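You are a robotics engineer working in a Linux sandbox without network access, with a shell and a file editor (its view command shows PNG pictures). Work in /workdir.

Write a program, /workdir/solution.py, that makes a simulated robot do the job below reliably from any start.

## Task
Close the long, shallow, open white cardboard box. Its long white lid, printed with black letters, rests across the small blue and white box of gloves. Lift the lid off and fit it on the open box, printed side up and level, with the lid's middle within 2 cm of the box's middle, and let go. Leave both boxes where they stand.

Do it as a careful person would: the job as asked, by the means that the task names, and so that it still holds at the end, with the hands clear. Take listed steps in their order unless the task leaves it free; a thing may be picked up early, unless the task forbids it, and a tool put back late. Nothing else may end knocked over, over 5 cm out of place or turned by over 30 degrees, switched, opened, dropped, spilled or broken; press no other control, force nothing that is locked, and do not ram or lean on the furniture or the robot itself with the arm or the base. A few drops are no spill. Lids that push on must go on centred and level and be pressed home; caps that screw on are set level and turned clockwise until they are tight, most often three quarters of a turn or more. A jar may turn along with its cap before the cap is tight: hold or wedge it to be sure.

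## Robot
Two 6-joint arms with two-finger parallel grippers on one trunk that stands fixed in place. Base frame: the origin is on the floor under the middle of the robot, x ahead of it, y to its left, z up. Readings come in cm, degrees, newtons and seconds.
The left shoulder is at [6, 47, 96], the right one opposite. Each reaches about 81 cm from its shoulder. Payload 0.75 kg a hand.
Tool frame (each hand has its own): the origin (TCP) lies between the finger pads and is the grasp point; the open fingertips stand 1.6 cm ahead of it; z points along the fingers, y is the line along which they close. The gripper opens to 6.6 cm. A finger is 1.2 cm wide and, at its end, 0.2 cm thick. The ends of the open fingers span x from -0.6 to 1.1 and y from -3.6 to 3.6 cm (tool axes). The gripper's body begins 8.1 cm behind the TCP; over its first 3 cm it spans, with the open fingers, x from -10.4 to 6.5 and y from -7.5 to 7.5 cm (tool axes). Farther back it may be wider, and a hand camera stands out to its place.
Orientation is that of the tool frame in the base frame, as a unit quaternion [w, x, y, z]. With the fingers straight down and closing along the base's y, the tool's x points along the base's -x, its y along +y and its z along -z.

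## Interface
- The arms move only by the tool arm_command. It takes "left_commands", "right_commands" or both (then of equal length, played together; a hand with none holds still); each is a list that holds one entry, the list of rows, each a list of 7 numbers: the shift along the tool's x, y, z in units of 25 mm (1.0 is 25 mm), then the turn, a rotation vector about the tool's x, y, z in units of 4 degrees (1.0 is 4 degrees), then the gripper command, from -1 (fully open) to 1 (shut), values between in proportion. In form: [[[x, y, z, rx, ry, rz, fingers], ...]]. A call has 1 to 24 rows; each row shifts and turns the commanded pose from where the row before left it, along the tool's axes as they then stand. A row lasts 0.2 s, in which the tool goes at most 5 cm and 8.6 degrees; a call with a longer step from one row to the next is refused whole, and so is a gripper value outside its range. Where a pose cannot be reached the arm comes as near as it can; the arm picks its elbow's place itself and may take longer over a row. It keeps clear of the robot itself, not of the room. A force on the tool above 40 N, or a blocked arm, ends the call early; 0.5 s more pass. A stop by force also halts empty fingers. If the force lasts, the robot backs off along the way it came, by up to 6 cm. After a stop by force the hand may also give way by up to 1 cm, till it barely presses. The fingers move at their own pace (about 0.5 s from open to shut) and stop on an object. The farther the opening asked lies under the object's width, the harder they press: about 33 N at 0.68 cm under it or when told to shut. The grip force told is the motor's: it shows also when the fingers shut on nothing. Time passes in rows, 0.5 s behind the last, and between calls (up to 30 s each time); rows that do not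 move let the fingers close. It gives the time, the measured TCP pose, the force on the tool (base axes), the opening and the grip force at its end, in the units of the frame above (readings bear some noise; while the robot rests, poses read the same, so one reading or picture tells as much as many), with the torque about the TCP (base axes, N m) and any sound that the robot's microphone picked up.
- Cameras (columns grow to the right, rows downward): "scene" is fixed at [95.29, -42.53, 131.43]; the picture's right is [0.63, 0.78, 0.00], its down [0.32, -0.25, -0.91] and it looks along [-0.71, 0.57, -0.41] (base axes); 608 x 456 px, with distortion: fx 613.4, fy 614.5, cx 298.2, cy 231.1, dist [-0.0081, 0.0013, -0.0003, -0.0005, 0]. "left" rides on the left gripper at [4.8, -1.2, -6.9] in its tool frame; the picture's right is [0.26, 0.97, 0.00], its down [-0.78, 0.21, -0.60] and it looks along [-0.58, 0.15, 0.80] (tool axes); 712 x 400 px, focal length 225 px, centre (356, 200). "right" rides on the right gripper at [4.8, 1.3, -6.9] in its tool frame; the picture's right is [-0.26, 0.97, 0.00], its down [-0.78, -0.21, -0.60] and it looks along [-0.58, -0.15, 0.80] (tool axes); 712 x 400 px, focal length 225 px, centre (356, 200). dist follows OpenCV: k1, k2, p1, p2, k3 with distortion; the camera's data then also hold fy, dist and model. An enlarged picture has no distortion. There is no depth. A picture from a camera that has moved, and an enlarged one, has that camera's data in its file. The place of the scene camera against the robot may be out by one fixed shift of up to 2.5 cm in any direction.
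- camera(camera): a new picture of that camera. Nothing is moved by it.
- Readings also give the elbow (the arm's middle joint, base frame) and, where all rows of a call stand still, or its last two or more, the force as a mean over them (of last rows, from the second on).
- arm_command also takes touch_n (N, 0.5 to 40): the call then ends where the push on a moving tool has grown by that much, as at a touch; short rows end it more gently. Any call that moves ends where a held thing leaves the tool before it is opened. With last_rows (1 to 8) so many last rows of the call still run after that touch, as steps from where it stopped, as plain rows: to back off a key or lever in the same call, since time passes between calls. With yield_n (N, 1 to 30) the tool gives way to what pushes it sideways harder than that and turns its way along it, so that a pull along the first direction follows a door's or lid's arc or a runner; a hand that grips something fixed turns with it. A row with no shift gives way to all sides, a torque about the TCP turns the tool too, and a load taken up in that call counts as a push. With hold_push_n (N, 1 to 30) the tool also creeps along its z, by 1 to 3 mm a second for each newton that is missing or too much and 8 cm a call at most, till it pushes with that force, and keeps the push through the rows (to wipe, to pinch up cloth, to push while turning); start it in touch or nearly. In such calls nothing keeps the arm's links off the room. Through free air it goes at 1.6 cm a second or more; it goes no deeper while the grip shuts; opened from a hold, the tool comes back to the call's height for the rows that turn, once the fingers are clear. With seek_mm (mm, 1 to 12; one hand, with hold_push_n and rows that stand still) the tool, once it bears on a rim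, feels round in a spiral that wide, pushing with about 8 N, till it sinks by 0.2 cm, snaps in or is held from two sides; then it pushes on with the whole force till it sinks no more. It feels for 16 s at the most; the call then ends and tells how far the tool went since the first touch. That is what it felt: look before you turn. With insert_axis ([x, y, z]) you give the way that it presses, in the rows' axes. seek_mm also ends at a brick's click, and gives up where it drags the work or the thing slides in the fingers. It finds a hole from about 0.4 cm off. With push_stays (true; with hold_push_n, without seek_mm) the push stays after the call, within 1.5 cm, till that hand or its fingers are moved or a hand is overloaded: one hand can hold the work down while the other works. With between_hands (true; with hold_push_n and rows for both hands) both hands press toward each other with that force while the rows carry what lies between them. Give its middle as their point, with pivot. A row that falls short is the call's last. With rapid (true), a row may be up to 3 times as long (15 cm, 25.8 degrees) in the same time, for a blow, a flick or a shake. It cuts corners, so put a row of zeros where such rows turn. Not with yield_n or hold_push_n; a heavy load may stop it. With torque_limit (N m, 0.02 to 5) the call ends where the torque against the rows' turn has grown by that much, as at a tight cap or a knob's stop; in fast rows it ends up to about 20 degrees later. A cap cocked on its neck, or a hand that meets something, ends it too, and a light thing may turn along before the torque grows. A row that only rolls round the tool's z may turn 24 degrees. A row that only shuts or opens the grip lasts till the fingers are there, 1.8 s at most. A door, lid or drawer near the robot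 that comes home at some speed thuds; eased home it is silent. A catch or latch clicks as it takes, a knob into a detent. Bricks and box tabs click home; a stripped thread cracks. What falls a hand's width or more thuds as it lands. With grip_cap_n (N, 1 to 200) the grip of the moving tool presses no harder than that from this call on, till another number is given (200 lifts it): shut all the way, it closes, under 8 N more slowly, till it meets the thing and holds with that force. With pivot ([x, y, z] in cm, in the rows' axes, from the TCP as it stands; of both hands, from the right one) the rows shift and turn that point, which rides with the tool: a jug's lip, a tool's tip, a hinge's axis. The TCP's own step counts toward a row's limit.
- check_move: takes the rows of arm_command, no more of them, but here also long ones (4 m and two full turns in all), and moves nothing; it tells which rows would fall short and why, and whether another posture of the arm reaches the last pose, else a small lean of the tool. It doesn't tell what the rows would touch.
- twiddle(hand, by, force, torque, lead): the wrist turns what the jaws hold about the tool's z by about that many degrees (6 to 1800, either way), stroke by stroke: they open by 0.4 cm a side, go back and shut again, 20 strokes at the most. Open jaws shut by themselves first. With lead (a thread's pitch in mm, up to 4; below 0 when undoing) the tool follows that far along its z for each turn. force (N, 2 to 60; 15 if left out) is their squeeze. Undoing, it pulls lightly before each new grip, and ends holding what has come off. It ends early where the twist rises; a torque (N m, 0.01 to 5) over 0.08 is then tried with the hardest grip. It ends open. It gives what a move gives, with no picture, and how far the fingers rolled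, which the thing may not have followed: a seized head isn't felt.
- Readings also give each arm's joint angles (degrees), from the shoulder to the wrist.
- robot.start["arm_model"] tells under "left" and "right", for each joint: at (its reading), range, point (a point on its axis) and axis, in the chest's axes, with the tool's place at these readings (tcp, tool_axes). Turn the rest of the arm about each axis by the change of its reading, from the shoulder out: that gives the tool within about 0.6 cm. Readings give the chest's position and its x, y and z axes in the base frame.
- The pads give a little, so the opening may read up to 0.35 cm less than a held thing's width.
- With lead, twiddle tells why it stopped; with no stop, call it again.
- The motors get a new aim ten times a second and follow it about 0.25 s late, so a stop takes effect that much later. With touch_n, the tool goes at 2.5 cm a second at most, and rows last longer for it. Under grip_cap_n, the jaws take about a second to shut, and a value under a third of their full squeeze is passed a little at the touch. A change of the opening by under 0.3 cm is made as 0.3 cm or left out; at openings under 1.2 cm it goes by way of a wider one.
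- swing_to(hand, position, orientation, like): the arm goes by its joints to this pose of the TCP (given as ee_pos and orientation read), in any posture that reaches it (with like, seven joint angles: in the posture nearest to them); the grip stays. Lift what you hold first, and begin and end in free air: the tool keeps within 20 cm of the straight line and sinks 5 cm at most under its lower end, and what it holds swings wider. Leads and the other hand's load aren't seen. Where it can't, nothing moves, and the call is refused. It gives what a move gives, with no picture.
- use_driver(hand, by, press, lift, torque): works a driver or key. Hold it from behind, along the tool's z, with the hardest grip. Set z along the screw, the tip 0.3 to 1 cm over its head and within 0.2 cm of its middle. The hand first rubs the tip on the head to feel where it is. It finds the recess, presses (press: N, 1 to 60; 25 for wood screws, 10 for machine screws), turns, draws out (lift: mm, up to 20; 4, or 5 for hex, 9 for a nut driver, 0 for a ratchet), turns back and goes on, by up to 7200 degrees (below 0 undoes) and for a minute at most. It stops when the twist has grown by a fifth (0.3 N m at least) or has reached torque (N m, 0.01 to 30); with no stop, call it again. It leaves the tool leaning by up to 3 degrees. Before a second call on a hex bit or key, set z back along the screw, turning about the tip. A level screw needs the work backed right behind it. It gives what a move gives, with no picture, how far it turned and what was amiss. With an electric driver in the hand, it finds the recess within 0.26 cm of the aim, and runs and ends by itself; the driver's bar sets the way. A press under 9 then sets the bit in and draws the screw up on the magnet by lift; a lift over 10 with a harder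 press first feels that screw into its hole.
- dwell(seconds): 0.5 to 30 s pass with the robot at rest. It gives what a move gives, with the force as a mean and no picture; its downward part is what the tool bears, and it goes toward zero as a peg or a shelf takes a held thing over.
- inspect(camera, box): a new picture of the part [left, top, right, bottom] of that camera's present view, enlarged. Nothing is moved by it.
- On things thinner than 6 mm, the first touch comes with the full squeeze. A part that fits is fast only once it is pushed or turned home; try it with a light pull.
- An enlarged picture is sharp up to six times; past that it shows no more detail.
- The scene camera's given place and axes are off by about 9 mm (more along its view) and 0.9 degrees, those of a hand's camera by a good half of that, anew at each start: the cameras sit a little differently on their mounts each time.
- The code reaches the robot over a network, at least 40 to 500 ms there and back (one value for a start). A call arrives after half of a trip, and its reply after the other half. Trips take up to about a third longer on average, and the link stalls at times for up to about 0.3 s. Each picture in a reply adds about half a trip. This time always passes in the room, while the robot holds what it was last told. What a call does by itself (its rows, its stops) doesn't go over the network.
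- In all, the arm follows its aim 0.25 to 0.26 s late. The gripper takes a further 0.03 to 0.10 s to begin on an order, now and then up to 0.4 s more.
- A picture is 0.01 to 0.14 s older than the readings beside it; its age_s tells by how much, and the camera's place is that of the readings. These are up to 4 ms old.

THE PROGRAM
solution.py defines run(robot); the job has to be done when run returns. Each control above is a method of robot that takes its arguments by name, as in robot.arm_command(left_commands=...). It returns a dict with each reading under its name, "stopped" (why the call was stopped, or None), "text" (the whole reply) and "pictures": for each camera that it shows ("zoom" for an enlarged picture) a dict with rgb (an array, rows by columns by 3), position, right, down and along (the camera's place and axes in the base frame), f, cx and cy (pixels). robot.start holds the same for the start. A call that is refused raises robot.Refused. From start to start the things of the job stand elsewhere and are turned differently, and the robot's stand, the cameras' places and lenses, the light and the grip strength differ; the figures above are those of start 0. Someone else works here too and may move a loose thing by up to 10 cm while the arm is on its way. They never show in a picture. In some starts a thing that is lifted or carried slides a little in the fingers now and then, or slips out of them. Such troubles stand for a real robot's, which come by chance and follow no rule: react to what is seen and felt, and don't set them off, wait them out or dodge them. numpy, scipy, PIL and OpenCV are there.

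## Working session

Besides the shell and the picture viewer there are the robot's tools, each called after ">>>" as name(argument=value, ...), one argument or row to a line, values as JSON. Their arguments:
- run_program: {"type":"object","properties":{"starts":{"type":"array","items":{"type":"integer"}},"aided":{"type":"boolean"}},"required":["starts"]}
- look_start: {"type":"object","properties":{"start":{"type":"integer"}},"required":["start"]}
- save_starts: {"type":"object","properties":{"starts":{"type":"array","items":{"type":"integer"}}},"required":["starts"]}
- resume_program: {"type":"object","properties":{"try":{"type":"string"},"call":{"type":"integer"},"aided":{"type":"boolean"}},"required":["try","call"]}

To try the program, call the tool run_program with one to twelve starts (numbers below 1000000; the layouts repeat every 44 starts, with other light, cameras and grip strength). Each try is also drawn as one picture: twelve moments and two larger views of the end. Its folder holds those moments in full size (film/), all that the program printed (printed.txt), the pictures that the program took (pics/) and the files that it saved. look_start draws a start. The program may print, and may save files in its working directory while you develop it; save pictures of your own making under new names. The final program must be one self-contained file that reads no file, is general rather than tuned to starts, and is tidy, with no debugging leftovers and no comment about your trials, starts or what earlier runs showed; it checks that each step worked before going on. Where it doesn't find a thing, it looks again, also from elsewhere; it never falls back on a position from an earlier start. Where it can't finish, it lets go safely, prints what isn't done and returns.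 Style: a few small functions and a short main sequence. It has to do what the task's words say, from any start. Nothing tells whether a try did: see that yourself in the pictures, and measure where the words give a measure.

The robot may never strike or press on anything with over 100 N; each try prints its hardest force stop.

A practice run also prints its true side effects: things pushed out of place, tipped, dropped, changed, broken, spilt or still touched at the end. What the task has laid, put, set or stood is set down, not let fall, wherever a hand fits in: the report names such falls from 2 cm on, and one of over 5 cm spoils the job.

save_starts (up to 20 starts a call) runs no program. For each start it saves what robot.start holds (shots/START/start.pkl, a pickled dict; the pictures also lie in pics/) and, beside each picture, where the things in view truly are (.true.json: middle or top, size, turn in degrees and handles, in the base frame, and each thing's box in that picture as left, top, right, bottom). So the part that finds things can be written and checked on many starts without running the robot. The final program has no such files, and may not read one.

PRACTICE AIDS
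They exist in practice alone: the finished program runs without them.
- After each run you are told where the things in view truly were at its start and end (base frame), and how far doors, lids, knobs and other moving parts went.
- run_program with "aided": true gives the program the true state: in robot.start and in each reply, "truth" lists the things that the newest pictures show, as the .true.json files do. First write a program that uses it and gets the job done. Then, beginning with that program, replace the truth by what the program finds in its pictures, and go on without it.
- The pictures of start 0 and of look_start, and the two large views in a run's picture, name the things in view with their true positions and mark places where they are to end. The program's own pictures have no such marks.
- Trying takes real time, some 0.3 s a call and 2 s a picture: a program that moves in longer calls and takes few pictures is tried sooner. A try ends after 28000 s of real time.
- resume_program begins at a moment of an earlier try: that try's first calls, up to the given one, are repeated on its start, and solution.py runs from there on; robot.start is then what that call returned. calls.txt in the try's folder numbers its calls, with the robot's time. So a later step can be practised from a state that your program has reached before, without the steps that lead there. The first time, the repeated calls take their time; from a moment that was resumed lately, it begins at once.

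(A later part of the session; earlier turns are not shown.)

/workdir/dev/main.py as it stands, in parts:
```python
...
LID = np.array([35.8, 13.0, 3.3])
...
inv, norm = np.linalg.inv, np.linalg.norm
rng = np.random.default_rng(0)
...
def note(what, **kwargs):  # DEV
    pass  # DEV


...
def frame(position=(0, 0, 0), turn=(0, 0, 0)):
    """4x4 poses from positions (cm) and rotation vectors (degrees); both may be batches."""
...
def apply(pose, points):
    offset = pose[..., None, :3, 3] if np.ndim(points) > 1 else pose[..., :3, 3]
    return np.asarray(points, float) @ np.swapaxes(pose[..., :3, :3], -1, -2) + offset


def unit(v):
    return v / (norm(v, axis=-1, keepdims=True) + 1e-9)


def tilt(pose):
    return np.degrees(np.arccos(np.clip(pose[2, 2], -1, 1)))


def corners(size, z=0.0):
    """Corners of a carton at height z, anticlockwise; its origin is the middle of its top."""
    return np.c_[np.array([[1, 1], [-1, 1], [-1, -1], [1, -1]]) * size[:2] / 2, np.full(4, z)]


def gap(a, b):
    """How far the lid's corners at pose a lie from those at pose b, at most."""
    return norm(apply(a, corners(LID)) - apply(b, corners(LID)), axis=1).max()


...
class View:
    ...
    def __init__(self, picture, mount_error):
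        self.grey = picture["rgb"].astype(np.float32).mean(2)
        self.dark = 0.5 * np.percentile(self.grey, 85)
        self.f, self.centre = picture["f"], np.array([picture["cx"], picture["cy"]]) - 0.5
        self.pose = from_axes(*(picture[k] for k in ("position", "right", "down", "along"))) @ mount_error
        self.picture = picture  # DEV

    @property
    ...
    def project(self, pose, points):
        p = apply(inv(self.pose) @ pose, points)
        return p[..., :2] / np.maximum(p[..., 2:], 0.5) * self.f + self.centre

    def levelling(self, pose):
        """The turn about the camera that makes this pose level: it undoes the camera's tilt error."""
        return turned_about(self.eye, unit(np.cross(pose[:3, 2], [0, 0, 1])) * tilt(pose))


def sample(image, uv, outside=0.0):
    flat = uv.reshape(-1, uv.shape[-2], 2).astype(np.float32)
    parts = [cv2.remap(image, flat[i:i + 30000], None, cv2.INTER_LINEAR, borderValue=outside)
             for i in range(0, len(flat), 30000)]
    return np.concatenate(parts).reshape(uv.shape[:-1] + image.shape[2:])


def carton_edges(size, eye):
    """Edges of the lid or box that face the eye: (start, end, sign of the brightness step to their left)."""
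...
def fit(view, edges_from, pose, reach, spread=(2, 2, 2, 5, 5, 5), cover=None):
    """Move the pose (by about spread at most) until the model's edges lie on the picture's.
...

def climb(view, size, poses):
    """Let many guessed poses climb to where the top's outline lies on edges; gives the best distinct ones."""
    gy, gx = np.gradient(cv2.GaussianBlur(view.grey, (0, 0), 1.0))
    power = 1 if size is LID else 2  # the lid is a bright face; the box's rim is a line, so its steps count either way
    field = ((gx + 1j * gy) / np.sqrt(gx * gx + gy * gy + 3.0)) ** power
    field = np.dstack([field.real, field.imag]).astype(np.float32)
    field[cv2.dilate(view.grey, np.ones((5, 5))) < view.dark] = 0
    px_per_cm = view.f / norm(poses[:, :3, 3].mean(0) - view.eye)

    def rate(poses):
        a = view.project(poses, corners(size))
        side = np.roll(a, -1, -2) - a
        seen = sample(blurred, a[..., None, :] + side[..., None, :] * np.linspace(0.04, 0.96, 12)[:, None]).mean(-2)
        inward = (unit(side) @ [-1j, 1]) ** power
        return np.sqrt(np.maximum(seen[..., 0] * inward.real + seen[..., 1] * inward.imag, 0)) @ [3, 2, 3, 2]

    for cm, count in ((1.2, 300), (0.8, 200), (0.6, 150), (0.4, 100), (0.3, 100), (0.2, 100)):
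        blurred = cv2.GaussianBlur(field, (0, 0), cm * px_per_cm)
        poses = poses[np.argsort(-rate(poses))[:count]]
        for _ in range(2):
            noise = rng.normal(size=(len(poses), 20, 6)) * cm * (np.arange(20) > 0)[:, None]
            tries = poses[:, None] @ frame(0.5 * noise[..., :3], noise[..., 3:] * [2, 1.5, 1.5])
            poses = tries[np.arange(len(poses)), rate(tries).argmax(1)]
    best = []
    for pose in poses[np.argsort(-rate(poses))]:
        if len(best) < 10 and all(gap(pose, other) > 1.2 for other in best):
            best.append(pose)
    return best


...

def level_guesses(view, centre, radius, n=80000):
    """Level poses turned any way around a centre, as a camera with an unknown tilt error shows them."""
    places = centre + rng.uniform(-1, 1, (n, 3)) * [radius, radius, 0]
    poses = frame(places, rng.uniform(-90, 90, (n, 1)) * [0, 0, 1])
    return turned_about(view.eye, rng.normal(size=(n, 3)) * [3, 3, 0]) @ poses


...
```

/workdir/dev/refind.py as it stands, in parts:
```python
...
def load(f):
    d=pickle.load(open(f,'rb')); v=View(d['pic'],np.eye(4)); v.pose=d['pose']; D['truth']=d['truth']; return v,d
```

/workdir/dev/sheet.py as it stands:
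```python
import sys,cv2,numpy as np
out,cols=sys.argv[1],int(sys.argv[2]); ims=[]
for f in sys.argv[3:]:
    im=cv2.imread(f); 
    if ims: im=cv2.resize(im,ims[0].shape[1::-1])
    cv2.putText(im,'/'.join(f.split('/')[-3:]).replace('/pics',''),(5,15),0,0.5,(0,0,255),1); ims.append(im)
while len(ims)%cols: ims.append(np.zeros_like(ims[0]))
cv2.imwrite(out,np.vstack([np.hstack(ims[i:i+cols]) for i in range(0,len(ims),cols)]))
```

```bash
cd /workdir; for s in 0 1 13; do echo == $s; cat runs/017_start$s/log.txt | grep -v 'see box' | cut -c1-220; done
```

```text
== 0
L[54.0 -5.1 98.2] y0 t0 z[96.6 99.9] B[44.8 19.5] y-170
1 find box m0.91 [44.44 19.23 92.71] ypr 10.7 0.4 0.0
2 find box m0.84 [44.43 19.24 92.69] ypr 10.6 0.3 -0.1
3 find lid m0.93 [53.6  -5.26 99.27] ypr 0.4 0.3 -0.1
4 find lid m0.94 [53.62 -5.23 99.27] ypr 0.4 0.3 -0.0
plan left ((0, -15, -1), 0) [53.79 -5.21 99.38] ypr 0.4 0.0 -0.0 [44.59 19.33 92.78] ypr 10.6 0.0 -0.0
5 fingers m0.92 [-0.43  0.04  0.66] ypr 0.6 -0.1 -0.3
6 find lid m0.93 [53.7  -5.33 97.29] ypr -3.0 3.1 3.2
7 find lid m0.89 [54.96 -3.45 97.74] ypr 0.4 2.3 3.9
8 near m0.95 v0.98 off [0.76 0.47 0.37] ypr -0.3 -0.4 0.1
9 near m0.92 v0.79 off [ 0.35  0.38 -0.16] ypr 1.8 0.7 0.1
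pinched 29.8 [38.27 -2.88 97.36] w 3.2 32.5 L[54.0 -5.1 98.3] y0 t1 z[96.5 100.2] B[44.8 19.5] y-170
10 find box m0.94 [44.84 19.14 92.78] ypr 10.4 0.1 -0.1
11 find box m0.91 [44.83 19.15 92.8 ] ypr 10.4 0.1 -0.1
12 find box m0.95 [44.81 19.14 92.79] ypr 10.4 0.2 0.0
13 find box m0.91 [44.81 19.16 92.81] ypr 10.4 0.2 -0.2
lifted 38.6 [ 38.12  -2.83 100.5 ] w 3.09 29.2 L[53.8 -5.3 101.6] y-1 t1 z[99.6 103.6] B[44.8 19.5] y-170
14 find lid m0.99 [ 42.95  13.08 102.81] ypr 7.2 0.2 -6.0
  steer far [-3.1  -7.09  6.57] near [-3.04 -5.06  6.68]  -3.3 0.2 -6.0 gap 4.76 w 3.09 L[42.8 13.2 101.5] y7 t6 z[99.1 103.9] B[44.8 19.5] y-170
15 find lid m0.99 [ 44.6   16.25 101.67] ypr 10.8 -0.2 -0.0
  steer far [-0.83 -2.82  5.52] near [-0.83 -3.02  5.39]  0.3 -0.2 -0.0 gap 0.27 w 3.07 L[44.5 16.5 100.3] y11 t0 z[98.7 102.0] B[44.8 19.5] y-170
16 find lid m0.99 [ 45.06  19.15 100.46] ypr 10.1 0.3 0.2
  steer far [ 0.12 -0.24  4.17] near [ 0.12 -0.05  4.33]  -0.3 0.3 0.2 gap 0.44 w 3.07 L[44.9 19.4 99.2] y10 t0 z[97.4 100.9] B[44.8 19.5] y-170
17 find lid m0.96 [46.56 19.24 99.6 ] ypr 9.1 3.4 7.5
  steer far [ 1.41 -0.32  2.36] near [1.48 0.52 4.49]  -1.4 3.4 7.5 gap 0.59 w 3.07 L[46.3 19.7 98.3] y9 t8 z[94.7 101.9] B[44.8 19.5] y-170
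18 find lid m0.95 [46.78 19.29 97.82] ypr 9.0 6.3 6.9
  steer far [ 1.39 -0.37 -0.31] near [1.61 0.54 3.62]  -1.5 6.3 6.9 gap 0.43 w 3.07 L[46.5 19.7 96.5] y9 t9 z[92.1 100.9] B[44.8 19.5] y-170
19 find lid m0.94 [46.33 19.06 97.68] ypr 11.7 6.1 6.8
  steer far [ 0.91  0.29 -0.38] near [ 1.12 -0.46  3.4 ]  1.2 6.1 6.8 gap 0.17 w 3.07 L[46.0 19.5 96.4] y11 t9 z[92.1 100.7] B[44.7 19.6] y-169
20 find lid m0.94 [46.24 19.51 96.41] ypr 12.6 8.6 -0.7
  steer far [ 0.66  0.6  -2.43] near [ 1.09 -0.73  2.9 ]  2.2 8.6 -0.7 gap 0.47 w 3.07 L[45.9 19.7 95.1] y12 t9 z[90.7 99.5] B[44.7 19.5] y-168
opened 60.4 [29.87 18.4  97.32] w 6.58 0.2 L[45.8 19.7 94.1] y12 t8 z[90.1 98.2] B[44.7 19.5] y-168
tilted 63.2 [29.59 18.2  97.14] w 6.58 0.4 L[45.7 19.7 94.1] y12 t8 z[90.1 98.2] B[44.7 19.5] y-168
out 66.2 [27.16 17.71 96.33] w 6.58 0.1 L[45.6 19.8 93.4] y12 t5 z[90.1 96.6] B[44.7 19.5] y-168
21 find lid m0.92 [45.85 19.56 94.7 ] ypr 12.1 5.1 -0.1
end [0.99 0.11 1.79] ypr 1.7 5.1 -0.1 L[45.6 19.8 93.4] y12 t5 z[90.1 96.6] B[44.7 19.5] y-168
22 find lid m0.98 [45.53 20.66 93.02] ypr 11.0 8.2 3.0
23 near m0.97 v0.67 off [ 0.23 -0.13  0.44] ypr 0.1 -0.6 -0.6
touch 72.8 [29.69 17.51 94.26] w 6.59 0.3 L[46.7 19.9 93.4] y12 t5 z[90.1 96.6] B[45.8 19.7] y-168
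press 73.8 [29.89 17.44 94.13] w 6.59 0.7 L[46.9 19.9 93.3] y12 t5 z[90.1 96.5] B[46.0 19.6] y-168
squeeze 77.5 [29.92 17.44 94.15] w 6.48 8.4 L[46.9 19.8 93.3] y12 t5 z[90.1 96.5] B[46.0 19.6] y-169
squeeze 84.0 [29.94 17.4  94.19] w 6.35 8.3 L[46.9 19.8 93.3] y11 t5 z[90.1 96.5] B[46.1 19.6] y-169
squeeze 90.6 [29.98 17.39 94.22] w 6.22 8.9 L[46.9 19.7 93.3] y11 t5 z[90.1 96.5] B[46.2 19.5] y-169
away 93.7 [26.55 17.34 94.34] w 6.59 0.0 L[44.5 19.1 93.4] y9 t5 z[90.2 96.6] B[44.1 18.9] y-171
24 find lid m0.66 [45.59 18.16 95.41] ypr 12.4 9.0 2.9
24 find lid m0.66 [45.28 18.04 95.54] ypr 12.0 8.4 2.8
24 find lid m0.65 [46.08 18.96 94.48] ypr 11.7 8.1 2.3
== 1
L[49.0 -12.0 98.2] y0 t0 z[96.6 99.9] B[45.3 19.5] y13
1 find box m0.85 [45.55 19.92 93.21] ypr 10.4 1.5 0.8
2 find box m0.80 [45.54 19.91 93.22] ypr 10.3 1.3 0.8
3 find lid m0.97 [ 48.81 -12.05  99.65] ypr -3.1 1.2 0.8
4 find lid m0.95 [ 48.82 -12.04  99.66] ypr -3.1 1.2 0.7
plan left ((0, -30, -1), 0) [ 49.46 -12.48  99.66] ypr -3.1 0.0 0.0 [46.45 19.57 93.  ] ypr 10.3 0.0 0.0
5 fingers m0.96 [ 0.02 -0.28 -0.69] ypr 0.3 0.0 -0.2
6 find lid m0.91 [ 48.22 -11.08  97.25] ypr 1.2 4.3 -1.6
7 find lid m0.89 [49.61 -9.63 97.53] ypr 2.8 4.0 -1.8
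8 near m0.96 v0.71 off [-0.41 -0.53  0.69] ypr 0.8 -1.3 -0.2
9 near m0.90 v0.71 off [-0.44 -1.02 -0.15] ypr -0.4 0.7 -0.1
pinched 29.9 [ 31.03 -12.07  97.6 ] w 3.2 24.0 L[49.0 -12.0 98.4] y0 t2 z[96.2 100.7] B[45.3 19.5] y13
10 find box m0.88 [45.   20.16 93.15] ypr 10.7 0.4 2.0
11 find box m0.87 [44.99 20.14 93.18] ypr 10.7 0.4 1.6
12 find box m0.90 [44.9  20.06 93.06] ypr 10.7 0.6 1.9
13 find box m0.85 [44.91 20.06 93.11] ypr 10.7 0.6 1.6
lifted 39.2 [ 31.05 -12.13 100.45] w 3.2 23.8 L[48.8 -12.0 102.4] y0 t5 z[99.1 105.8] B[45.3 19.5] y13
14 find lid m0.98 [ 45.08  14.94 103.92] ypr 4.0 -4.8 -0.1
  steer far [-1.03 -6.28  9.32] near [-0.66 -2.1   6.33]  -6.7 -4.8 -0.1 gap 5.10 w 3.2 L[45.3 15.2 102.6] y6 t5 z[99.5 105.8] B[45.3 19.5] y13
15 find lid m0.97 [ 44.91  16.3  101.72] ypr 10.9 -0.1 0.1
  steer far [-1.03 -2.73  5.64] near [-1.03 -2.84  5.59]  0.2 -0.1 0.1 gap 0.31 w 3.2 L[44.9 16.5 100.4] y13 t0 z[98.7 102.1] B[45.3 19.5] y13
16 find lid m0.98 [ 45.53  19.33 100.53] ypr 10.7 -0.0 0.1
  steer far [0.14 0.06 4.42] near [0.14 0.09 4.41]  -0.0 -0.0 0.1 gap 0.19 w 3.2 L[45.4 19.6 99.2] y13 t0 z[97.6 100.9] B[45.3 19.5] y13
17 find lid m0.94 [47.14 19.21 99.64] ypr 9.5 3.3 7.7
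  steer far [ 1.49 -0.28  2.55] near [1.56 0.48 4.58]  -1.2 3.3 7.7 gap 0.78 w 3.2 L[46.9 19.7 98.3] y12 t9 z[94.8 101.9] B[45.3 19.5] y13
18 find lid m0.93 [47.03 18.7  99.22] ypr 8.6 4.6 6.9
  steer far [ 1.18 -1.07  1.72] near [1.32 0.23 4.56]  -2.1 4.6 6.9 gap 0.42 w 3.2 L[46.8 19.2 97.9] y11 t8 z[94.1 101.8] B[45.3 19.5] y13
19 find lid m0.91 [47.24 18.95 97.85] ypr 8.7 6.2 6.4
  steer far [ 1.28 -0.88 -0.16] near [1.52 0.41 3.73]  -2.1 6.2 6.4 gap 0.37 w 3.2 L[46.9 19.4 96.6] y11 t9 z[92.2 100.9] B[45.3 19.5] y13
20 find lid m0.90 [46.87 18.88 97.48] ypr 11.2 6.6 6.7
  steer far [ 0.88 -0.11 -0.64] near [ 1.11 -0.37  3.47]  0.4 6.6 6.7 gap 0.65 w 3.2 L[46.5 19.3 96.2] y14 t10 z[91.8 100.7] B[45.3 19.5] y13
21 find lid m0.87 [46.91 18.9  97.51] ypr 11.1 6.4 6.8
  steer far [ 0.93 -0.11 -0.54] near [ 1.15 -0.32  3.43]  0.3 6.4 6.8 gap 0.62 w 3.2 L[46.6 19.4 96.2] y14 t9 z[91.8 100.7] B[45.3 19.5] y13
22 find lid m0.87 [46.88 18.85 97.63] ypr 11.2 6.2 6.8
  steer far [ 0.91 -0.11 -0.36] near [ 1.12 -0.42  3.49]  0.5 6.2 6.8 gap 0.57 w 3.2 L[46.6 19.3 96.4] y14 t9 z[92.0 100.7] B[45.3 19.5] y13
== 13
L[49.0 -7.2 98.2] y0 t0 z[96.6 99.9] B[50.0 17.5] y-21
1 find box m0.80 [49.76 17.37 91.52] ypr -17.2 -2.7 -1.0
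2 find box m0.75 [49.79 17.32 91.52] ypr -17.2 -2.7 -1.1
3 find lid m0.93 [48.84 -6.96 98.53] ypr 3.4 -2.1 -1.6
4 find lid m0.96 [48.85 -6.94 98.54] ypr 3.5 -2.0 -1.7
plan right ((0, 30, 1), -20) [47.62 -6.   98.79] ypr 3.5 -0.0 -0.0 [48.31 18.53 92.29] ypr -17.2 -0.0 -0.0
5 fingers m0.84 [-0.12  0.01  0.74] ypr -0.3 -0.0 0.1
6 find lid m0.93 [ 49.36  -5.1  100.33] ypr 3.6 -1.7 -2.3
7 find lid m0.91 [49.31 -6.05 99.64] ypr 2.3 -1.4 -3.9
8 near m0.92 v1.00 off [ 0.35 -0.81 -0.15] ypr -1.9 -0.3 -0.6
9 near m0.95 v0.93 off [-0.24  0.14  0.15] ypr 0.1 -0.1 -0.4
pinched 35.2 [31.55 -7.32 97.49] w 3.22 33.1 L[49.0 -7.2 98.3] y0 t0 z[96.6 100.0] B[50.0 17.5] y-21
swivelled 39.7 [32.88  0.96 97.26] w 3.22 33.3 L[49.1 -5.6 98.4] y-21 t2 z[96.2 100.6] B[50.0 17.5] y-21
10 find lid m0.93 [48.77 -5.78 99.11] ypr -17.8 -2.3 -0.8
11 find lid m0.96 [48.77 -5.77 99.11] ypr -17.8 -2.3 -0.9
plan left ((0, 0, 1), 0) [47.63 -4.86 99.37] ypr -17.8 -0.0 -0.0 [48.31 18.53 92.29] ypr -17.2 -0.0 -0.0
12 fingers m0.78 [ 0.45 -0.08 -0.2 ] ypr 0.3 0.1 -0.2
13 find lid m0.93 [49.65 -4.34 99.02] ypr -20.1 0.9 0.7
14 find lid m0.96 [50.31 -4.03 99.77] ypr -18.8 -0.2 0.3
15 near m0.97 v0.71 off [ 0.24 -0.34  0.29] ypr -0.4 -0.1 0.1
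16 near m0.96 v0.71 off [ 0.37 -0.42 -0.  ] ypr 1.0 -0.4 -0.4
pinched 74.2 [33.58  0.44 98.15] w 3.19 33.1 L[49.2 -5.6 98.4] y-21 t2 z[96.2 100.6] B[50.0 17.5] y-21
17 find box m0.84 [50.28 16.38 91.85] ypr -18.2 -3.0 -2.8
18 find box m0.74 [50.32 16.33 91.89] ypr -18.0 -2.7 -2.8
19 find box m0.83 [50.28 16.21 91.71] ypr -18.2 -2.8 -2.9
20 find box m0.76 [50.27 16.23 91.7 ] ypr -18.4 -2.9 -3.0
lifted 85.0 [ 33.45   0.14 101.8 ] w 3.13 30.1 L[49.1 -6.0 102.6] y-21 t3 z[99.9 105.4] B[50.0 17.5] y-21
21 find lid m0.96 [ 45.38  16.48 100.18] ypr -18.4 1.9 -0.4
  steer far [-3.07 -3.09  3.87] near [-3.05 -3.14  5.04]  0.1 1.9 -0.4 gap 2.59 w 3.1 L[46.0 15.7 99.4] y-21 t2 z[97.1 101.6] B[50.0 17.5] y-21
22 find lid m0.76 [47.3  16.05 98.89] ypr -18.7 0.3 23.6
22 find lid m0.96 [ 47.25  15.86 101.16] ypr -18.7 0.1 0.1
  steer far [-0.99 -3.17  5.41] near [-0.99 -2.99  5.47]  -0.3 0.1 0.1 gap 0.21 w 3.1 L[47.9 15.0 100.3] y-21 t0 z[98.6 102.1] B[50.0 17.5] y-21
23 find lid m0.65 [ 50.72  16.44 100.94] ypr -9.0 8.3 7.7
23 find lid m0.75 [50.23 19.32 96.96] ypr -17.8 0.4 28.2
23 find lid m0.76 [49.96 19.39 96.99] ypr -17.9 0.3 28.2
  steer far [0.44 2.85 1.57] near [0.44 2.51 1.75]  0.5 0.3 28.2 gap 6.74 w 3.1 L[50.0 17.8 99.4] y-20 t1 z[97.6 101.1] B[50.0 17.5] y-21
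24 find lid m0.65 [ 47.98  16.22 101.89] ypr -18.2 0.1 -14.9
24 find lid m0.60 [46.25 20.59 97.03] ypr -18.2 0.1 -5.8
24 find lid m0.60 [47.09 18.45 99.41] ypr -18.3 -0.0 -10.4
```

```bash
cd /workdir; ls runs/017_start13/*.jpg; python3 dev/sheet.py /tmp/a.png 2 runs/017_start13/d19_box.jpg runs/017_start13/d20_box.jpg runs/017_start13/d21_lid.jpg runs/017_start13/d22_lid.jpg runs/017_start13/d23_lid.jpg runs/017_start13/d24_lid.jpg; tail -5 runs/017_start1/calls.txt | cut -c1-300
```

```text
runs/017_start13/d01_box.jpg
runs/017_start13/d02_box.jpg
runs/017_start13/d03_lid.jpg
runs/017_start13/d04_lid.jpg
runs/017_start13/d05_fing.jpg
runs/017_start13/d06_lid.jpg
runs/017_start13/d07_lid.jpg
runs/017_start13/d08_near.jpg
runs/017_start13/d09_near.jpg
runs/017_start13/d10_lid.jpg
runs/017_start13/d11_lid.jpg
runs/017_start13/d12_fing.jpg
runs/017_start13/d13_lid.jpg
runs/017_start13/d14_lid.jpg
runs/017_start13/d15_near.jpg
runs/017_start13/d16_near.jpg
runs/017_start13/d17_box.jpg
runs/017_start13/d18_box.jpg
runs/017_start13/d19_box.jpg
runs/017_start13/d20_box.jpg
runs/017_start13/d21_lid.jpg
runs/017_start13/d22_lid.jpg
runs/017_start13/d23_lid.jpg
runs/017_start13/d24_lid.jpg
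57 58.2 s arm_command
58 58.3 s inspect
59 59.5 s arm_command
60 59.5 s inspect
61 61.9 s arm_command
```

View /tmp/a.png

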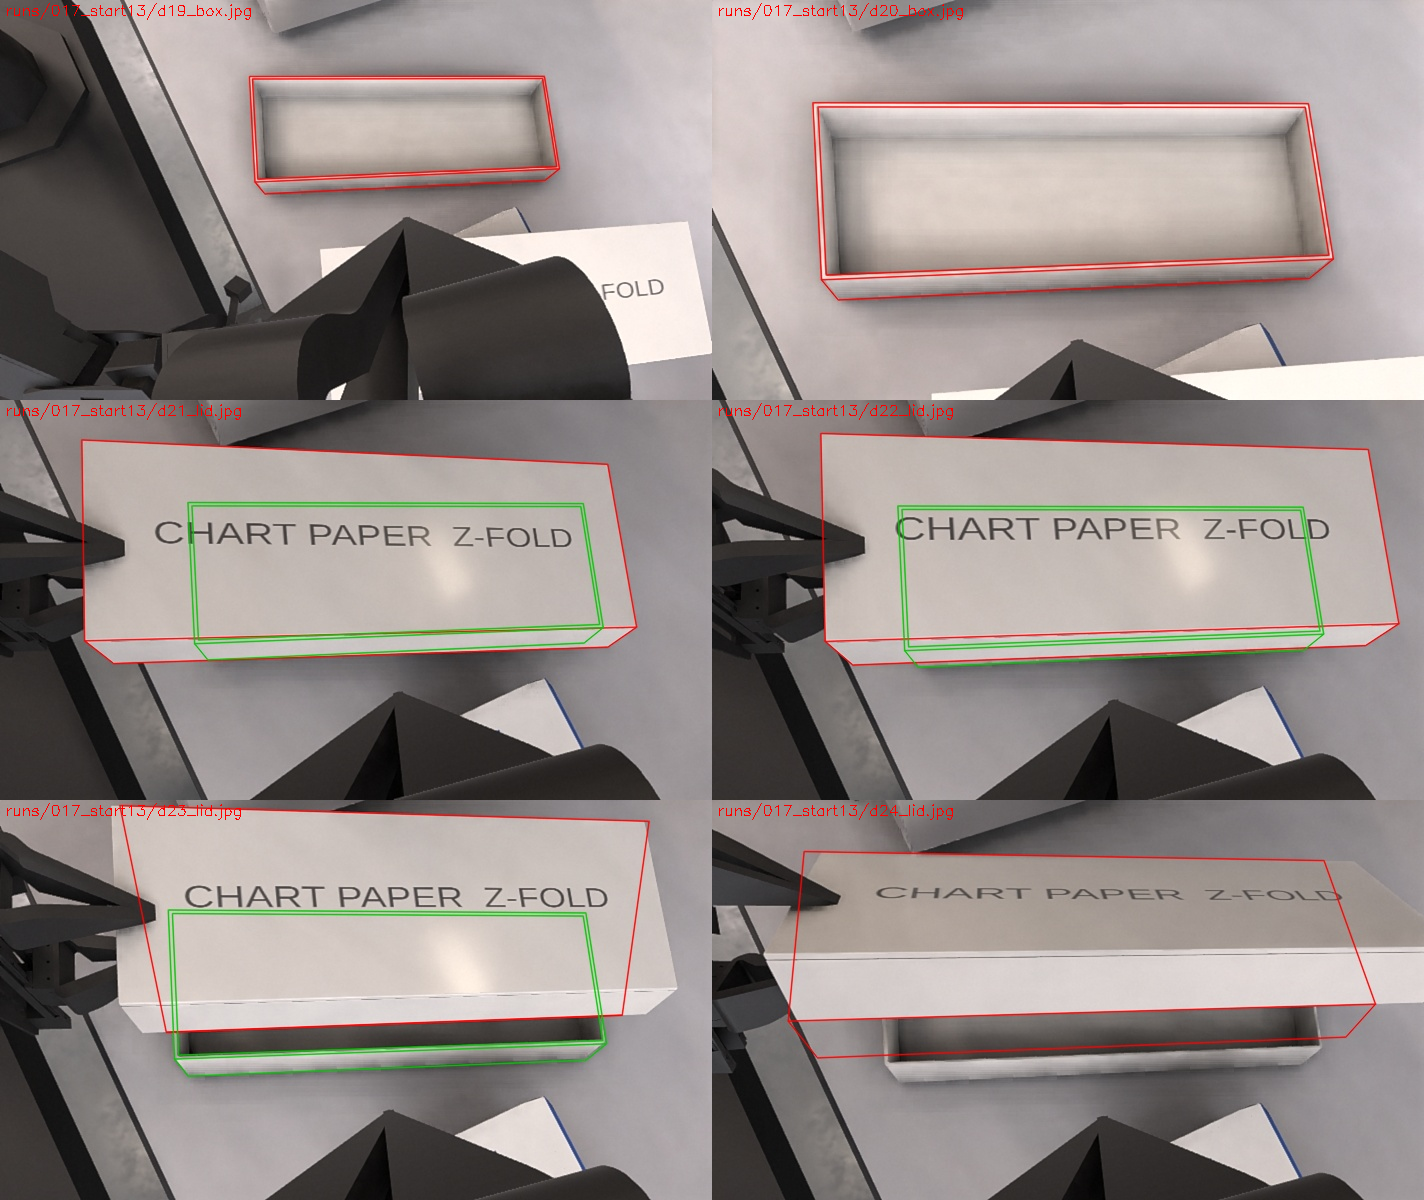

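View /workdir/runs/017_start1/film.png

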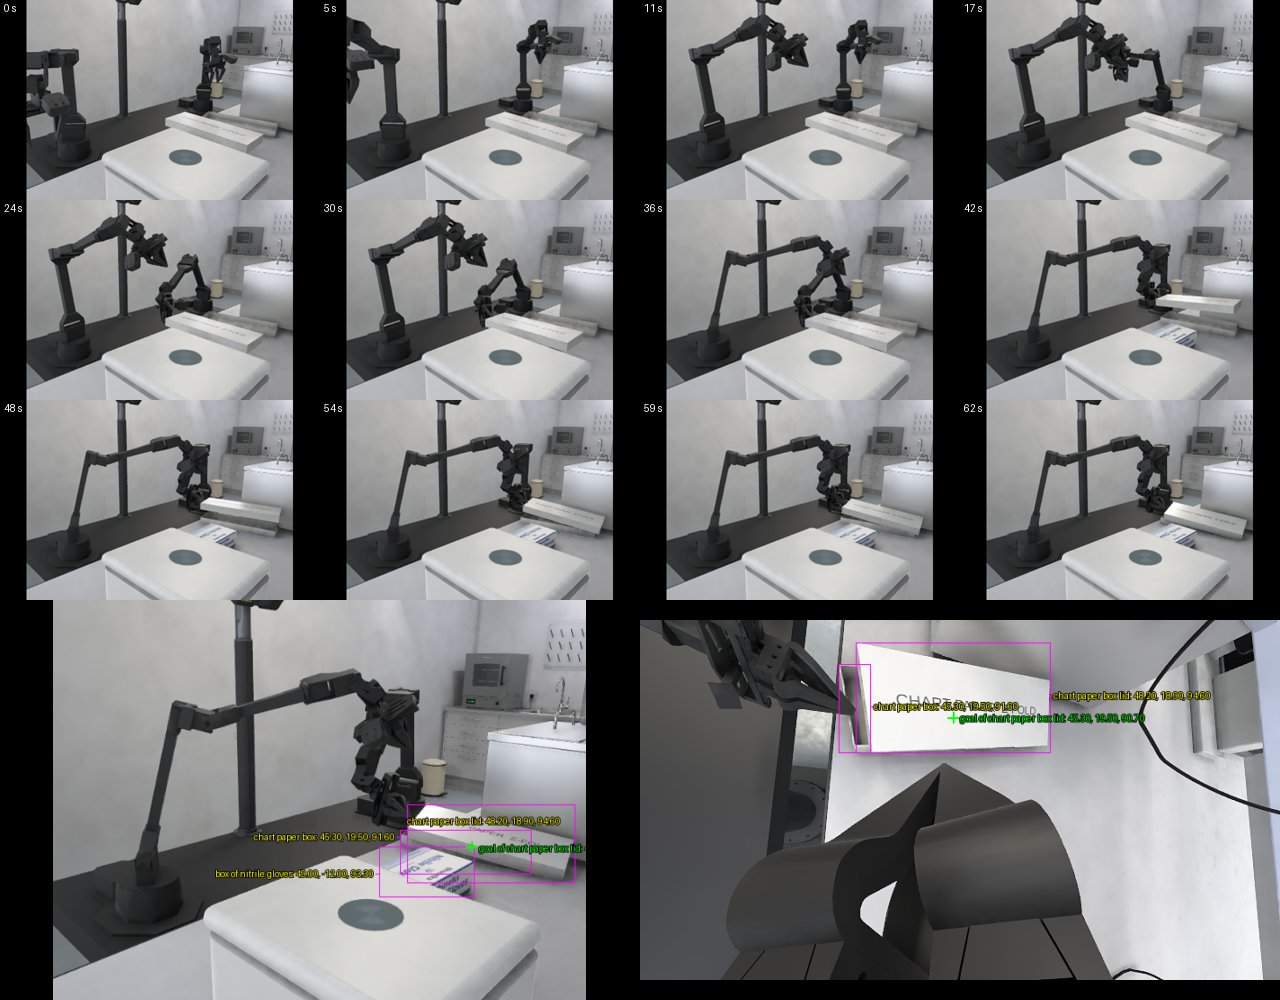

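```bash
cd /workdir; ls runs/017_start1 runs/017_start1/pics | tr '\n' ' '; python3 dev/sheet.py /tmp/a.png 2 runs/017_start1/d19_lid.jpg runs/017_start1/d22_lid.jpg runs/017_start0/d23_near.jpg runs/017_start0/d24_lid.jpg; head -c 600 runs/017_start1/calls.txt
```

```text
runs/017_start1: calls.txt d01_box.jpg d01_box.pkl d02_box.jpg d02_box.pkl d03_lid.jpg d03_lid.pkl d04_lid.jpg d04_lid.pkl d05_fing.jpg d05_fing.pkl d06_lid.jpg d06_lid.pkl d07_lid.jpg d07_lid.pkl d08_near.jpg d08_near.pkl d09_near.jpg d09_near.pkl d10_box.jpg d10_box.pkl d11_box.jpg d11_box.pkl d12_box.jpg d12_box.pkl d13_box.jpg d13_box.pkl d14_lid.jpg d14_lid.pkl d15_lid.jpg d15_lid.pkl d16_lid.jpg d16_lid.pkl d17_lid.jpg d17_lid.pkl d18_lid.jpg d18_lid.pkl d19_lid.jpg d19_lid.pkl d20_lid.jpg d20_lid.pkl d21_lid.jpg d21_lid.pkl d22_lid.jpg d22_lid.pkl film film.png log.txt pics printed.txt solution.py  runs/017_start1/pics: 000_left.json 000_left.png 000_right.json 000_right.png 000_scene.json 000_scene.png 007_zoom.json 007_zoom.png 008_zoom.json 008_zoom.png 011_zoom.json 011_zoom.png 012_zoom.json 012_zoom.png 016_zoom.json 016_zoom.png 017_zoom.json 017_zoom.png 020_zoom.json 020_zoom.png 024_zoom.json 024_zoom.png 027_zoom.json 027_zoom.png 033_zoom.json 033_zoom.png 034_zoom.json 034_zoom.png 038_zoom.json 038_zoom.png 039_zoom.json 039_zoom.png 045_zoom.json 045_zoom.png 048_zoom.json 048_zoom.png 052_zoom.json 052_zoom.png 055_zoom.json 055_zoom.png 058_zoom.json 058_zoom.png 062_zoom.json 062_zoom.png 065_zoom.json 065_zoom.png 067_zoom.json 067_zoom.png 070_zoom.json 070_zoom.png 1 1.2 s arm_command
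2 2.5 s arm_command
3 4.1 s swing_to
4 5.3 s arm_command
5 8.0 s swing_to
6 8.1 s inspect
7 8.8 s inspect
8 10.8 s swing_to
9 10.9 s inspect
10 11.5 s inspect
11 17.2 s swing_to
12 18.8 s arm_command
13 18.9 s inspect
14 19.0 s inspect
15 21.2 s arm_command
16 21.9 s arm_command
17 22.0 s inspect
18 23.9 s arm_command
19 24.6 s arm_command
20 24.7 s inspect
21 26.1 s arm_command
22 26.9 s arm_command
23 27.0 s inspect
24 27.8 s arm_command
25 28.6 s arm_command
26 29.9 s arm_command
27 32.4 s swing_to
28 32.4 s inspect
29 33.1 s inspect
30 34.8 s arm_command
31 35.6 s arm_c
```

View /tmp/a.png

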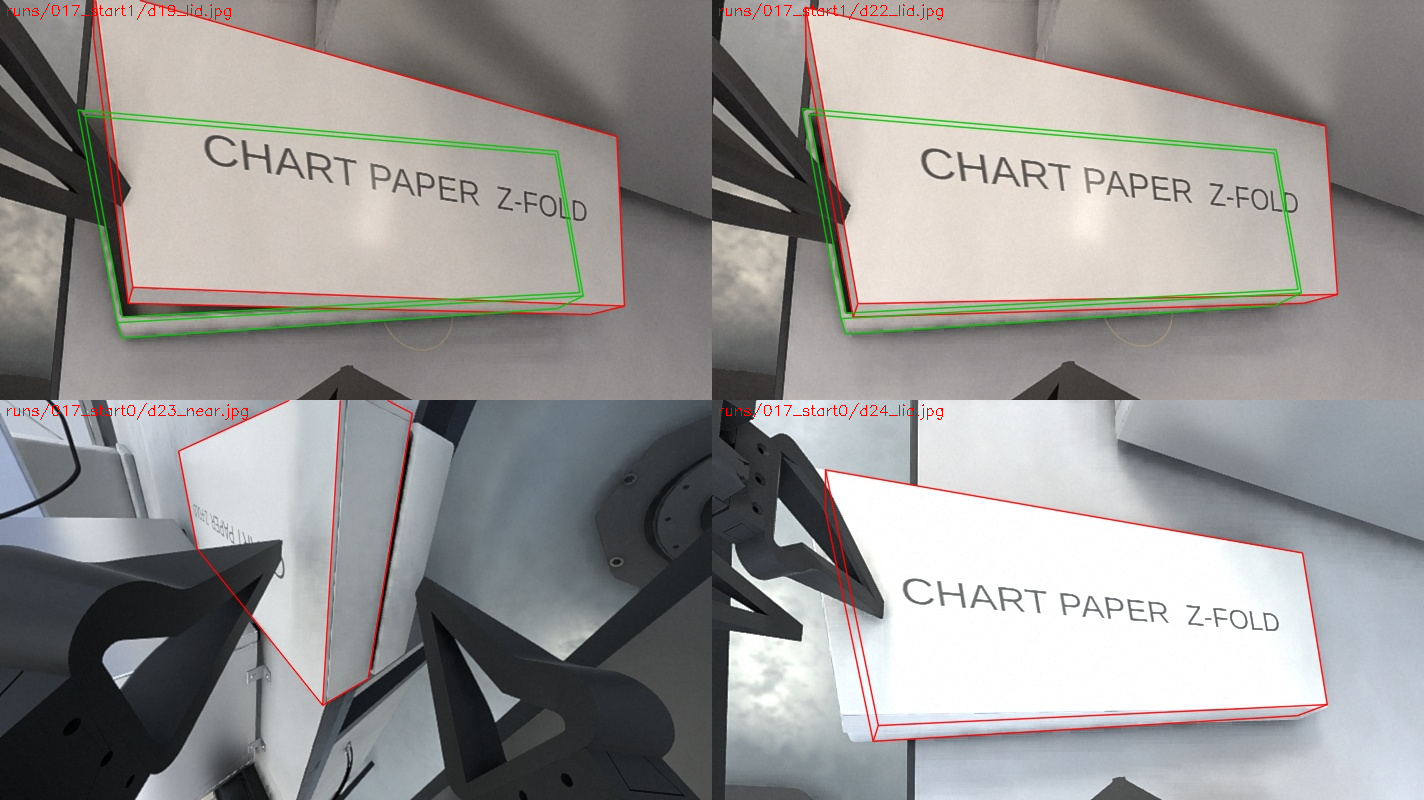

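```bash
cd /workdir; python3 dev/sheet.py /tmp/a.png 2 runs/017_start1/d05_fing.jpg runs/017_start1/d08_near.jpg runs/017_start1/d09_near.jpg runs/017_start1/d12_box.jpg runs/017_start1/d14_lid.jpg runs/017_start1/d16_lid.jpg
```

```text
(no output)
```

View /tmp/a.png

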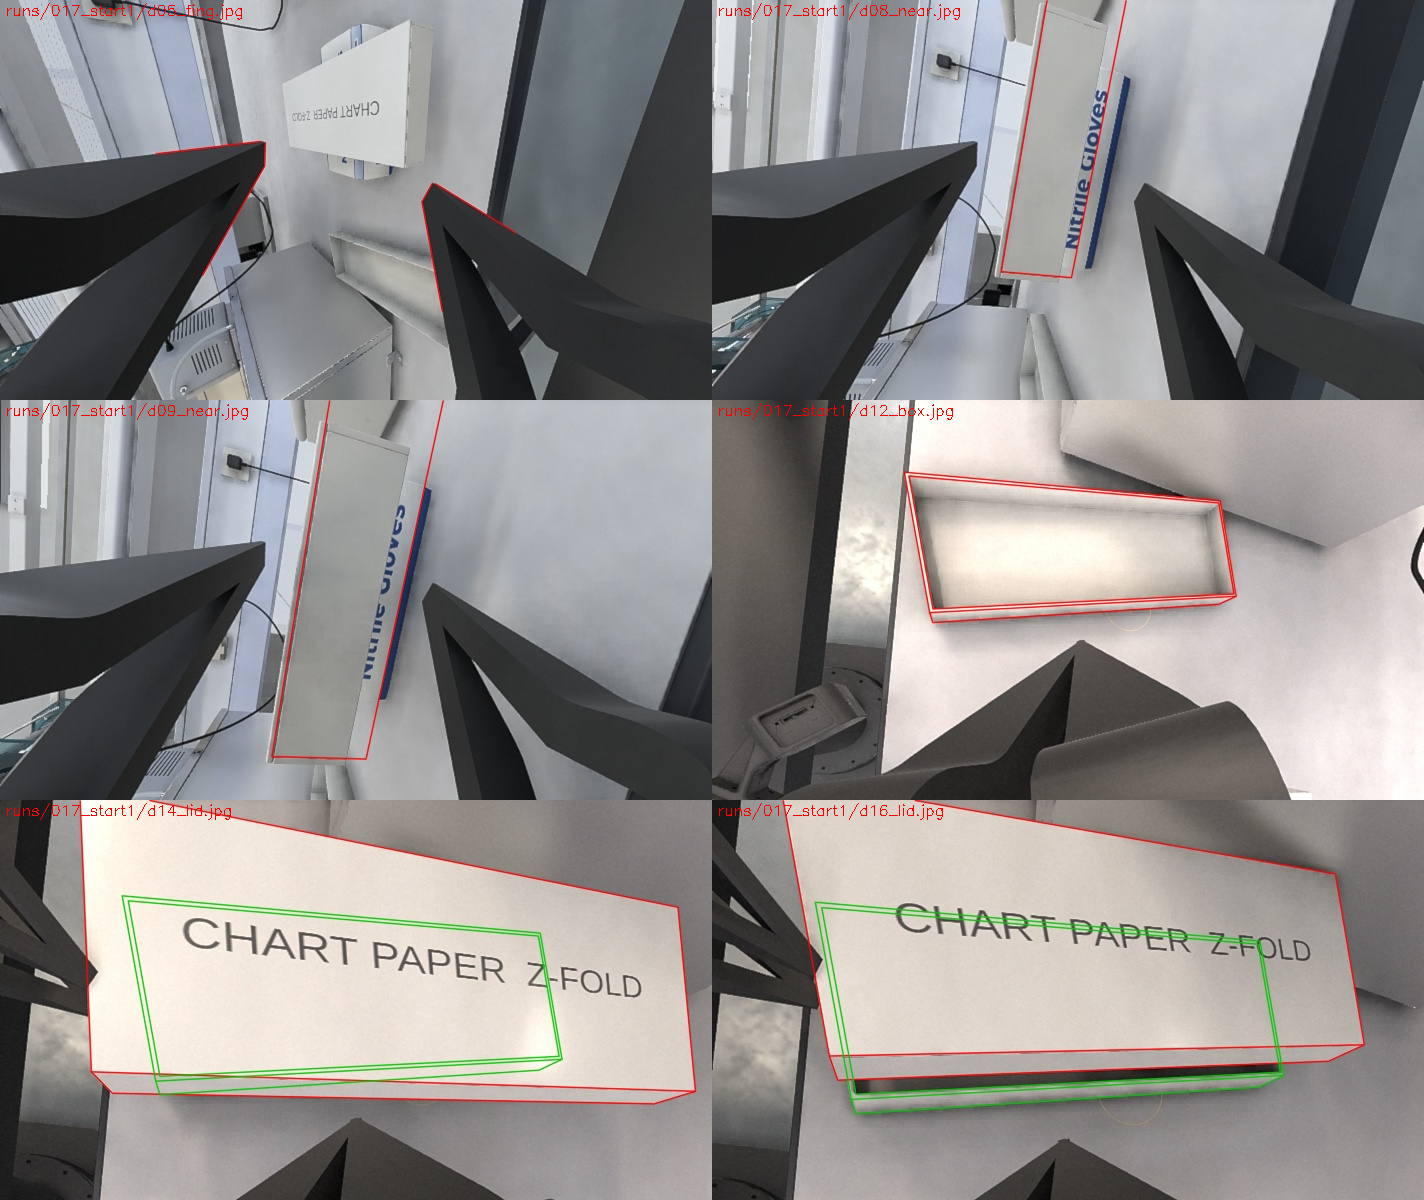

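```bash
cd /workdir; sed -n 325,352p dev/main.py; python3 - <<'E'
import pickle,glob,numpy as np
for s in (0,1,13):
    out=[]
    for f in sorted(glob.glob(f'runs/017_start{s}/d*.pkl')):
        d=pickle.load(open(f,'rb')); g=d['pic']['rgb'].mean(2)
        out.append(f"{f[-12:-4].split('/')[-1]}:{g.mean():.0f}/{np.median(g):.0f}/{np.percentile(g,95):.0f}/f{d['pic']['f']:.0f}")
    print(s,' '.join(out))
E
ls runs/*/*near.pkl | wc -l
```

```text
            raise Trouble(self.reply["stopped"])

    def look(self, points=None):
        """A picture from the hand's camera, enlarged to these points."""
        box = [0, 0, *self.whole.grey.shape[::-1]]
        if points is not None:
            uv = self.whole.project(self.whole.pose @ inv(self.pose @ self.mount @ self.mount_error), points)
            box = np.r_[np.clip(uv.min(0) - 20, 0, np.subtract(box[2:], 80)), np.clip(uv.max(0) + 20, 80, box[2:])]
        reply = self.robot.inspect(camera=self.name, box=[int(v) for v in box])
        note("look", arm=self, reply=reply)  # DEV
        return View(reply["pictures"]["zoom"], self.mount_error)

    def aimed(self, eye, points, right):
        """The tool pose that puts the camera at eye with the points high in the picture, clear of the fingers."""
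        along = unit(np.mean(points, 0) - eye)
        down = unit(np.cross(along, right))
        camera = from_axes(eye, np.cross(down, along), down, along)
        highest = np.degrees(np.arctan2(*apply(inv(camera), points).T[1:])).min()
        return camera @ frame(turn=[max(-26, -39 - highest), 0, 0]) @ inv(self.mount)


def postures(name, poses):
    """Joint angles along a path of tool poses, elbow up, and their least margin to the limits (degrees)."""
    side, upper, fore, hand, elbow_offset = SIDE[name], 30.58, 30.0, 19.97, 11.3
    poses = np.array(poses)
    x, y, z = (apply(poses, [0, 0, -hand]) - [6, 47 * side, 96]).T
    distance = np.sqrt(x * x + y * y + z * z)
    bend = np.degrees(np.arccos(np.clip((distance ** 2 - upper ** 2 - fore ** 2) / (2 * upper * fore), -1, 1)))
0 d01_box:156/165/240/f421 d02_box:167/176/251/f539 d03_lid:158/183/253/f353 d04_lid:195/194/247/f560 d05_fing:115/116/214/f225 d06_lid:160/178/242/f393 d07_lid:140/166/233/f355 d08_near:117/127/209/f225 d09_near:134/162/218/f225 d10_box:148/158/237/f363 d11_box:159/173/217/f495 d12_box:135/145/222/f345 d13_box:158/174/219/f482 d14_lid:146/157/210/f442 d15_lid:139/147/201/f457 d16_lid:141/147/204/f472 d17_lid:160/165/216/f526 d18_lid:190/199/254/f539 d19_lid:196/207/255/f533 d20_lid:188/197/255/f533 d21_lid:171/183/250/f518 d22_lid:131/136/227/f290 d23_near:104/105/213/f225 d24_lid:193/207/255/f518
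1 d01_box:168/187/252/f417 d02_box:174/189/244/f574 d03_lid:141/160/235/f353 d04_lid:164/170/234/f533 d05_fing:111/114/202/f225 d06_lid:136/151/203/f388 d07_lid:132/154/217/f335 d08_near:124/143/207/f225 d09_near:132/151/196/f225 d10_box:141/160/216/f359 d11_box:178/190/236/f509 d12_box:157/178/246/f340 d13_box:185/202/250/f476 d14_lid:172/189/242/f450 d15_lid:160/165/226/f461 d16_lid:153/155/215/f480 d17_lid:157/161/216/f518 d18_lid:158/160/216/f518 d19_lid:142/143/199/f518 d20_lid:167/168/234/f515 d21_lid:156/157/219/f515 d22_lid:160/160/223/f512
13 d01_box:138/158/224/f417 d02_box:153/164/224/f549 d03_lid:130/157/224/f352 d04_lid:137/146/200/f521 d05_fing:109/62/229/f225 d06_lid:130/144/212/f398 d07_lid:127/147/216/f352 d08_near:118/129/221/f225 d09_near:129/152/227/f225 d10_lid:116/139/196/f363 d11_lid:139/149/205/f472 d12_fing:134/131/240/f225 d13_lid:158/180/222/f450 d14_lid:175/192/254/f382 d15_near:156/183/250/f225 d16_near:158/179/253/f225 d17_box:119/136/227/f317 d18_box:157/164/192/f545 d19_box:124/140/240/f317 d20_box:176/182/216/f533 d21_lid:133/148/197/f426 d22_lid:136/151/201/f438 d23_lid:149/168/218/f453 d24_lid:133/146/214/f462
21
```

```bash
cd /workdir; python3 - <<'E'
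import re
s=open('dev/main.py').read()
a=s.index('def climb('); b=s.index('def level_guesses')
s=s[:a]+'''def climb(view, edges, poses):
    """Let many guessed poses climb to where the edges lie on the picture's; gives the best distinct ones."""
    starts, ends, signs = map(np.array, zip(*edges))
    signed, weight = np.abs(signs) > 0, norm(ends - starts, axis=1) ** 0.4
    field = np.dstack([view.slopes.real, view.slopes.imag, (view.slopes ** 2).real, (view.slopes ** 2).imag])
    px_per_cm = view.f / norm(apply(poses[:99], (starts + ends) / 2) - view.eye, axis=2).mean()

    def rate(poses):
        a, b = view.project(poses, starts), view.project(poses, ends)
        seen = sample(blurred, a[..., None, :] + (b - a)[..., None, :] * np.linspace(0.04, 0.96, 12)[:, None]).mean(-2)
        left = unit(b - a) @ [1j, -1]
        agree = np.where(signed, seen[..., :2] @ [1, 1j] * -left.conj(), seen[..., 2:] @ [1, 1j] * left.conj() ** 2)
        return np.sqrt(np.maximum(agree.real, 0)) @ weight

    pivot = frame((starts + ends).mean(0) / 2)
    for cm, count in ((1.2, 300), (0.8, 200), (0.6, 150), (0.4, 100), (0.3, 100), (0.2, 100)):
        blurred = cv2.GaussianBlur(field, (0, 0), cm * min(px_per_cm, 12))
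        poses = poses[np.argsort(-rate(poses))[:count]]
        for _ in range(2):
            noise = rng.normal(size=(len(poses), 20, 6)) * cm * (np.arange(20) > 0)[:, None]
            tries = poses[:, None] @ pivot @ frame(0.5 * noise[..., :3], noise[..., 3:] * [2, 1.5, 1.5]) @ inv(pivot)
            poses = tries[np.arange(len(poses)), rate(tries).argmax(1)]
    best = []
    for pose in poses[np.argsort(-rate(poses))]:
        if len(best) < 10 and all(gap(pose, other) > 1.2 for other in best):
            best.append(pose)
    return best


def find(view, size, guesses, least, height=None):
    """The pose of the lid or box near one of the guesses, or None. With height, it must lie level at that height."""
    found = []
    outline = [(a, b, int(size is LID)) for a, b in zip(corners(size), np.roll(corners(size), -1, 0))]
    for pose in climb(view, outline if height else carton_edges(size, apply(inv(guesses), view.eye).mean(0)), guesses):
        reach = 4 + int(0.8 * view.f / norm(pose[:3, 3] - view.eye))
        pose, match, in_view = fit(view, lambda eye: carton_edges(size, eye), pose, reach)
        level = height is None or (tilt(pose) < 12 and abs((view.levelling(pose) @ pose)[2, 3] - height) < 3)
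        if level and in_view > 0.5:
            found.append((match * min(in_view + 0.25, 1), pose))
    match, pose = max(found, key=lambda f: f[0], default=(0, None))
    note("find", size=size, match=match, view=view, pose=pose)  # DEV
    return pose if match > least else None


'''+s[b:]
s=s.replace('''        self.picture = picture  # DEV
''','''        gy, gx = np.gradient(cv2.GaussianBlur(self.grey, (0, 0), 1.0))
        self.slopes = (gx + 1j * gy) / np.sqrt(gx * gx + gy * gy + 3) * (cv2.dilate(self.grey, np.ones((5, 5))) > self.dark)
        self.picture = picture  # DEV
''')
open('/tmp/main_try.py','w').write(s)
E
ls runs/*/*near.pkl | tr '\n' ' '; python3 dev/sheet.py /tmp/a.png 4 runs/*/*near.jpg; python3 -c "
import cv2; im=cv2.imread('/tmp/a.png'); cv2.imwrite('/tmp/a.png',cv2.resize(im,None,fx=.6,fy=.6,interpolation=cv2.INTER_AREA))"
```

```text
runs/008_start0/d10_near.pkl runs/008_start0/d11_near.pkl runs/008_start1/d11_near.pkl runs/008_start1/d12_near.pkl runs/009_start1/d12_near.pkl runs/009_start1/d13_near.pkl runs/010_start0/d08_near.pkl runs/010_start0/d09_near.pkl runs/010_start1/d08_near.pkl runs/010_start1/d09_near.pkl runs/010_start13/d08_near.pkl runs/010_start13/d09_near.pkl runs/017_start0/d08_near.pkl runs/017_start0/d09_near.pkl runs/017_start0/d23_near.pkl runs/017_start1/d08_near.pkl runs/017_start1/d09_near.pkl runs/017_start13/d08_near.pkl runs/017_start13/d09_near.pkl runs/017_start13/d15_near.pkl runs/017_start13/d16_near.pkl 
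```

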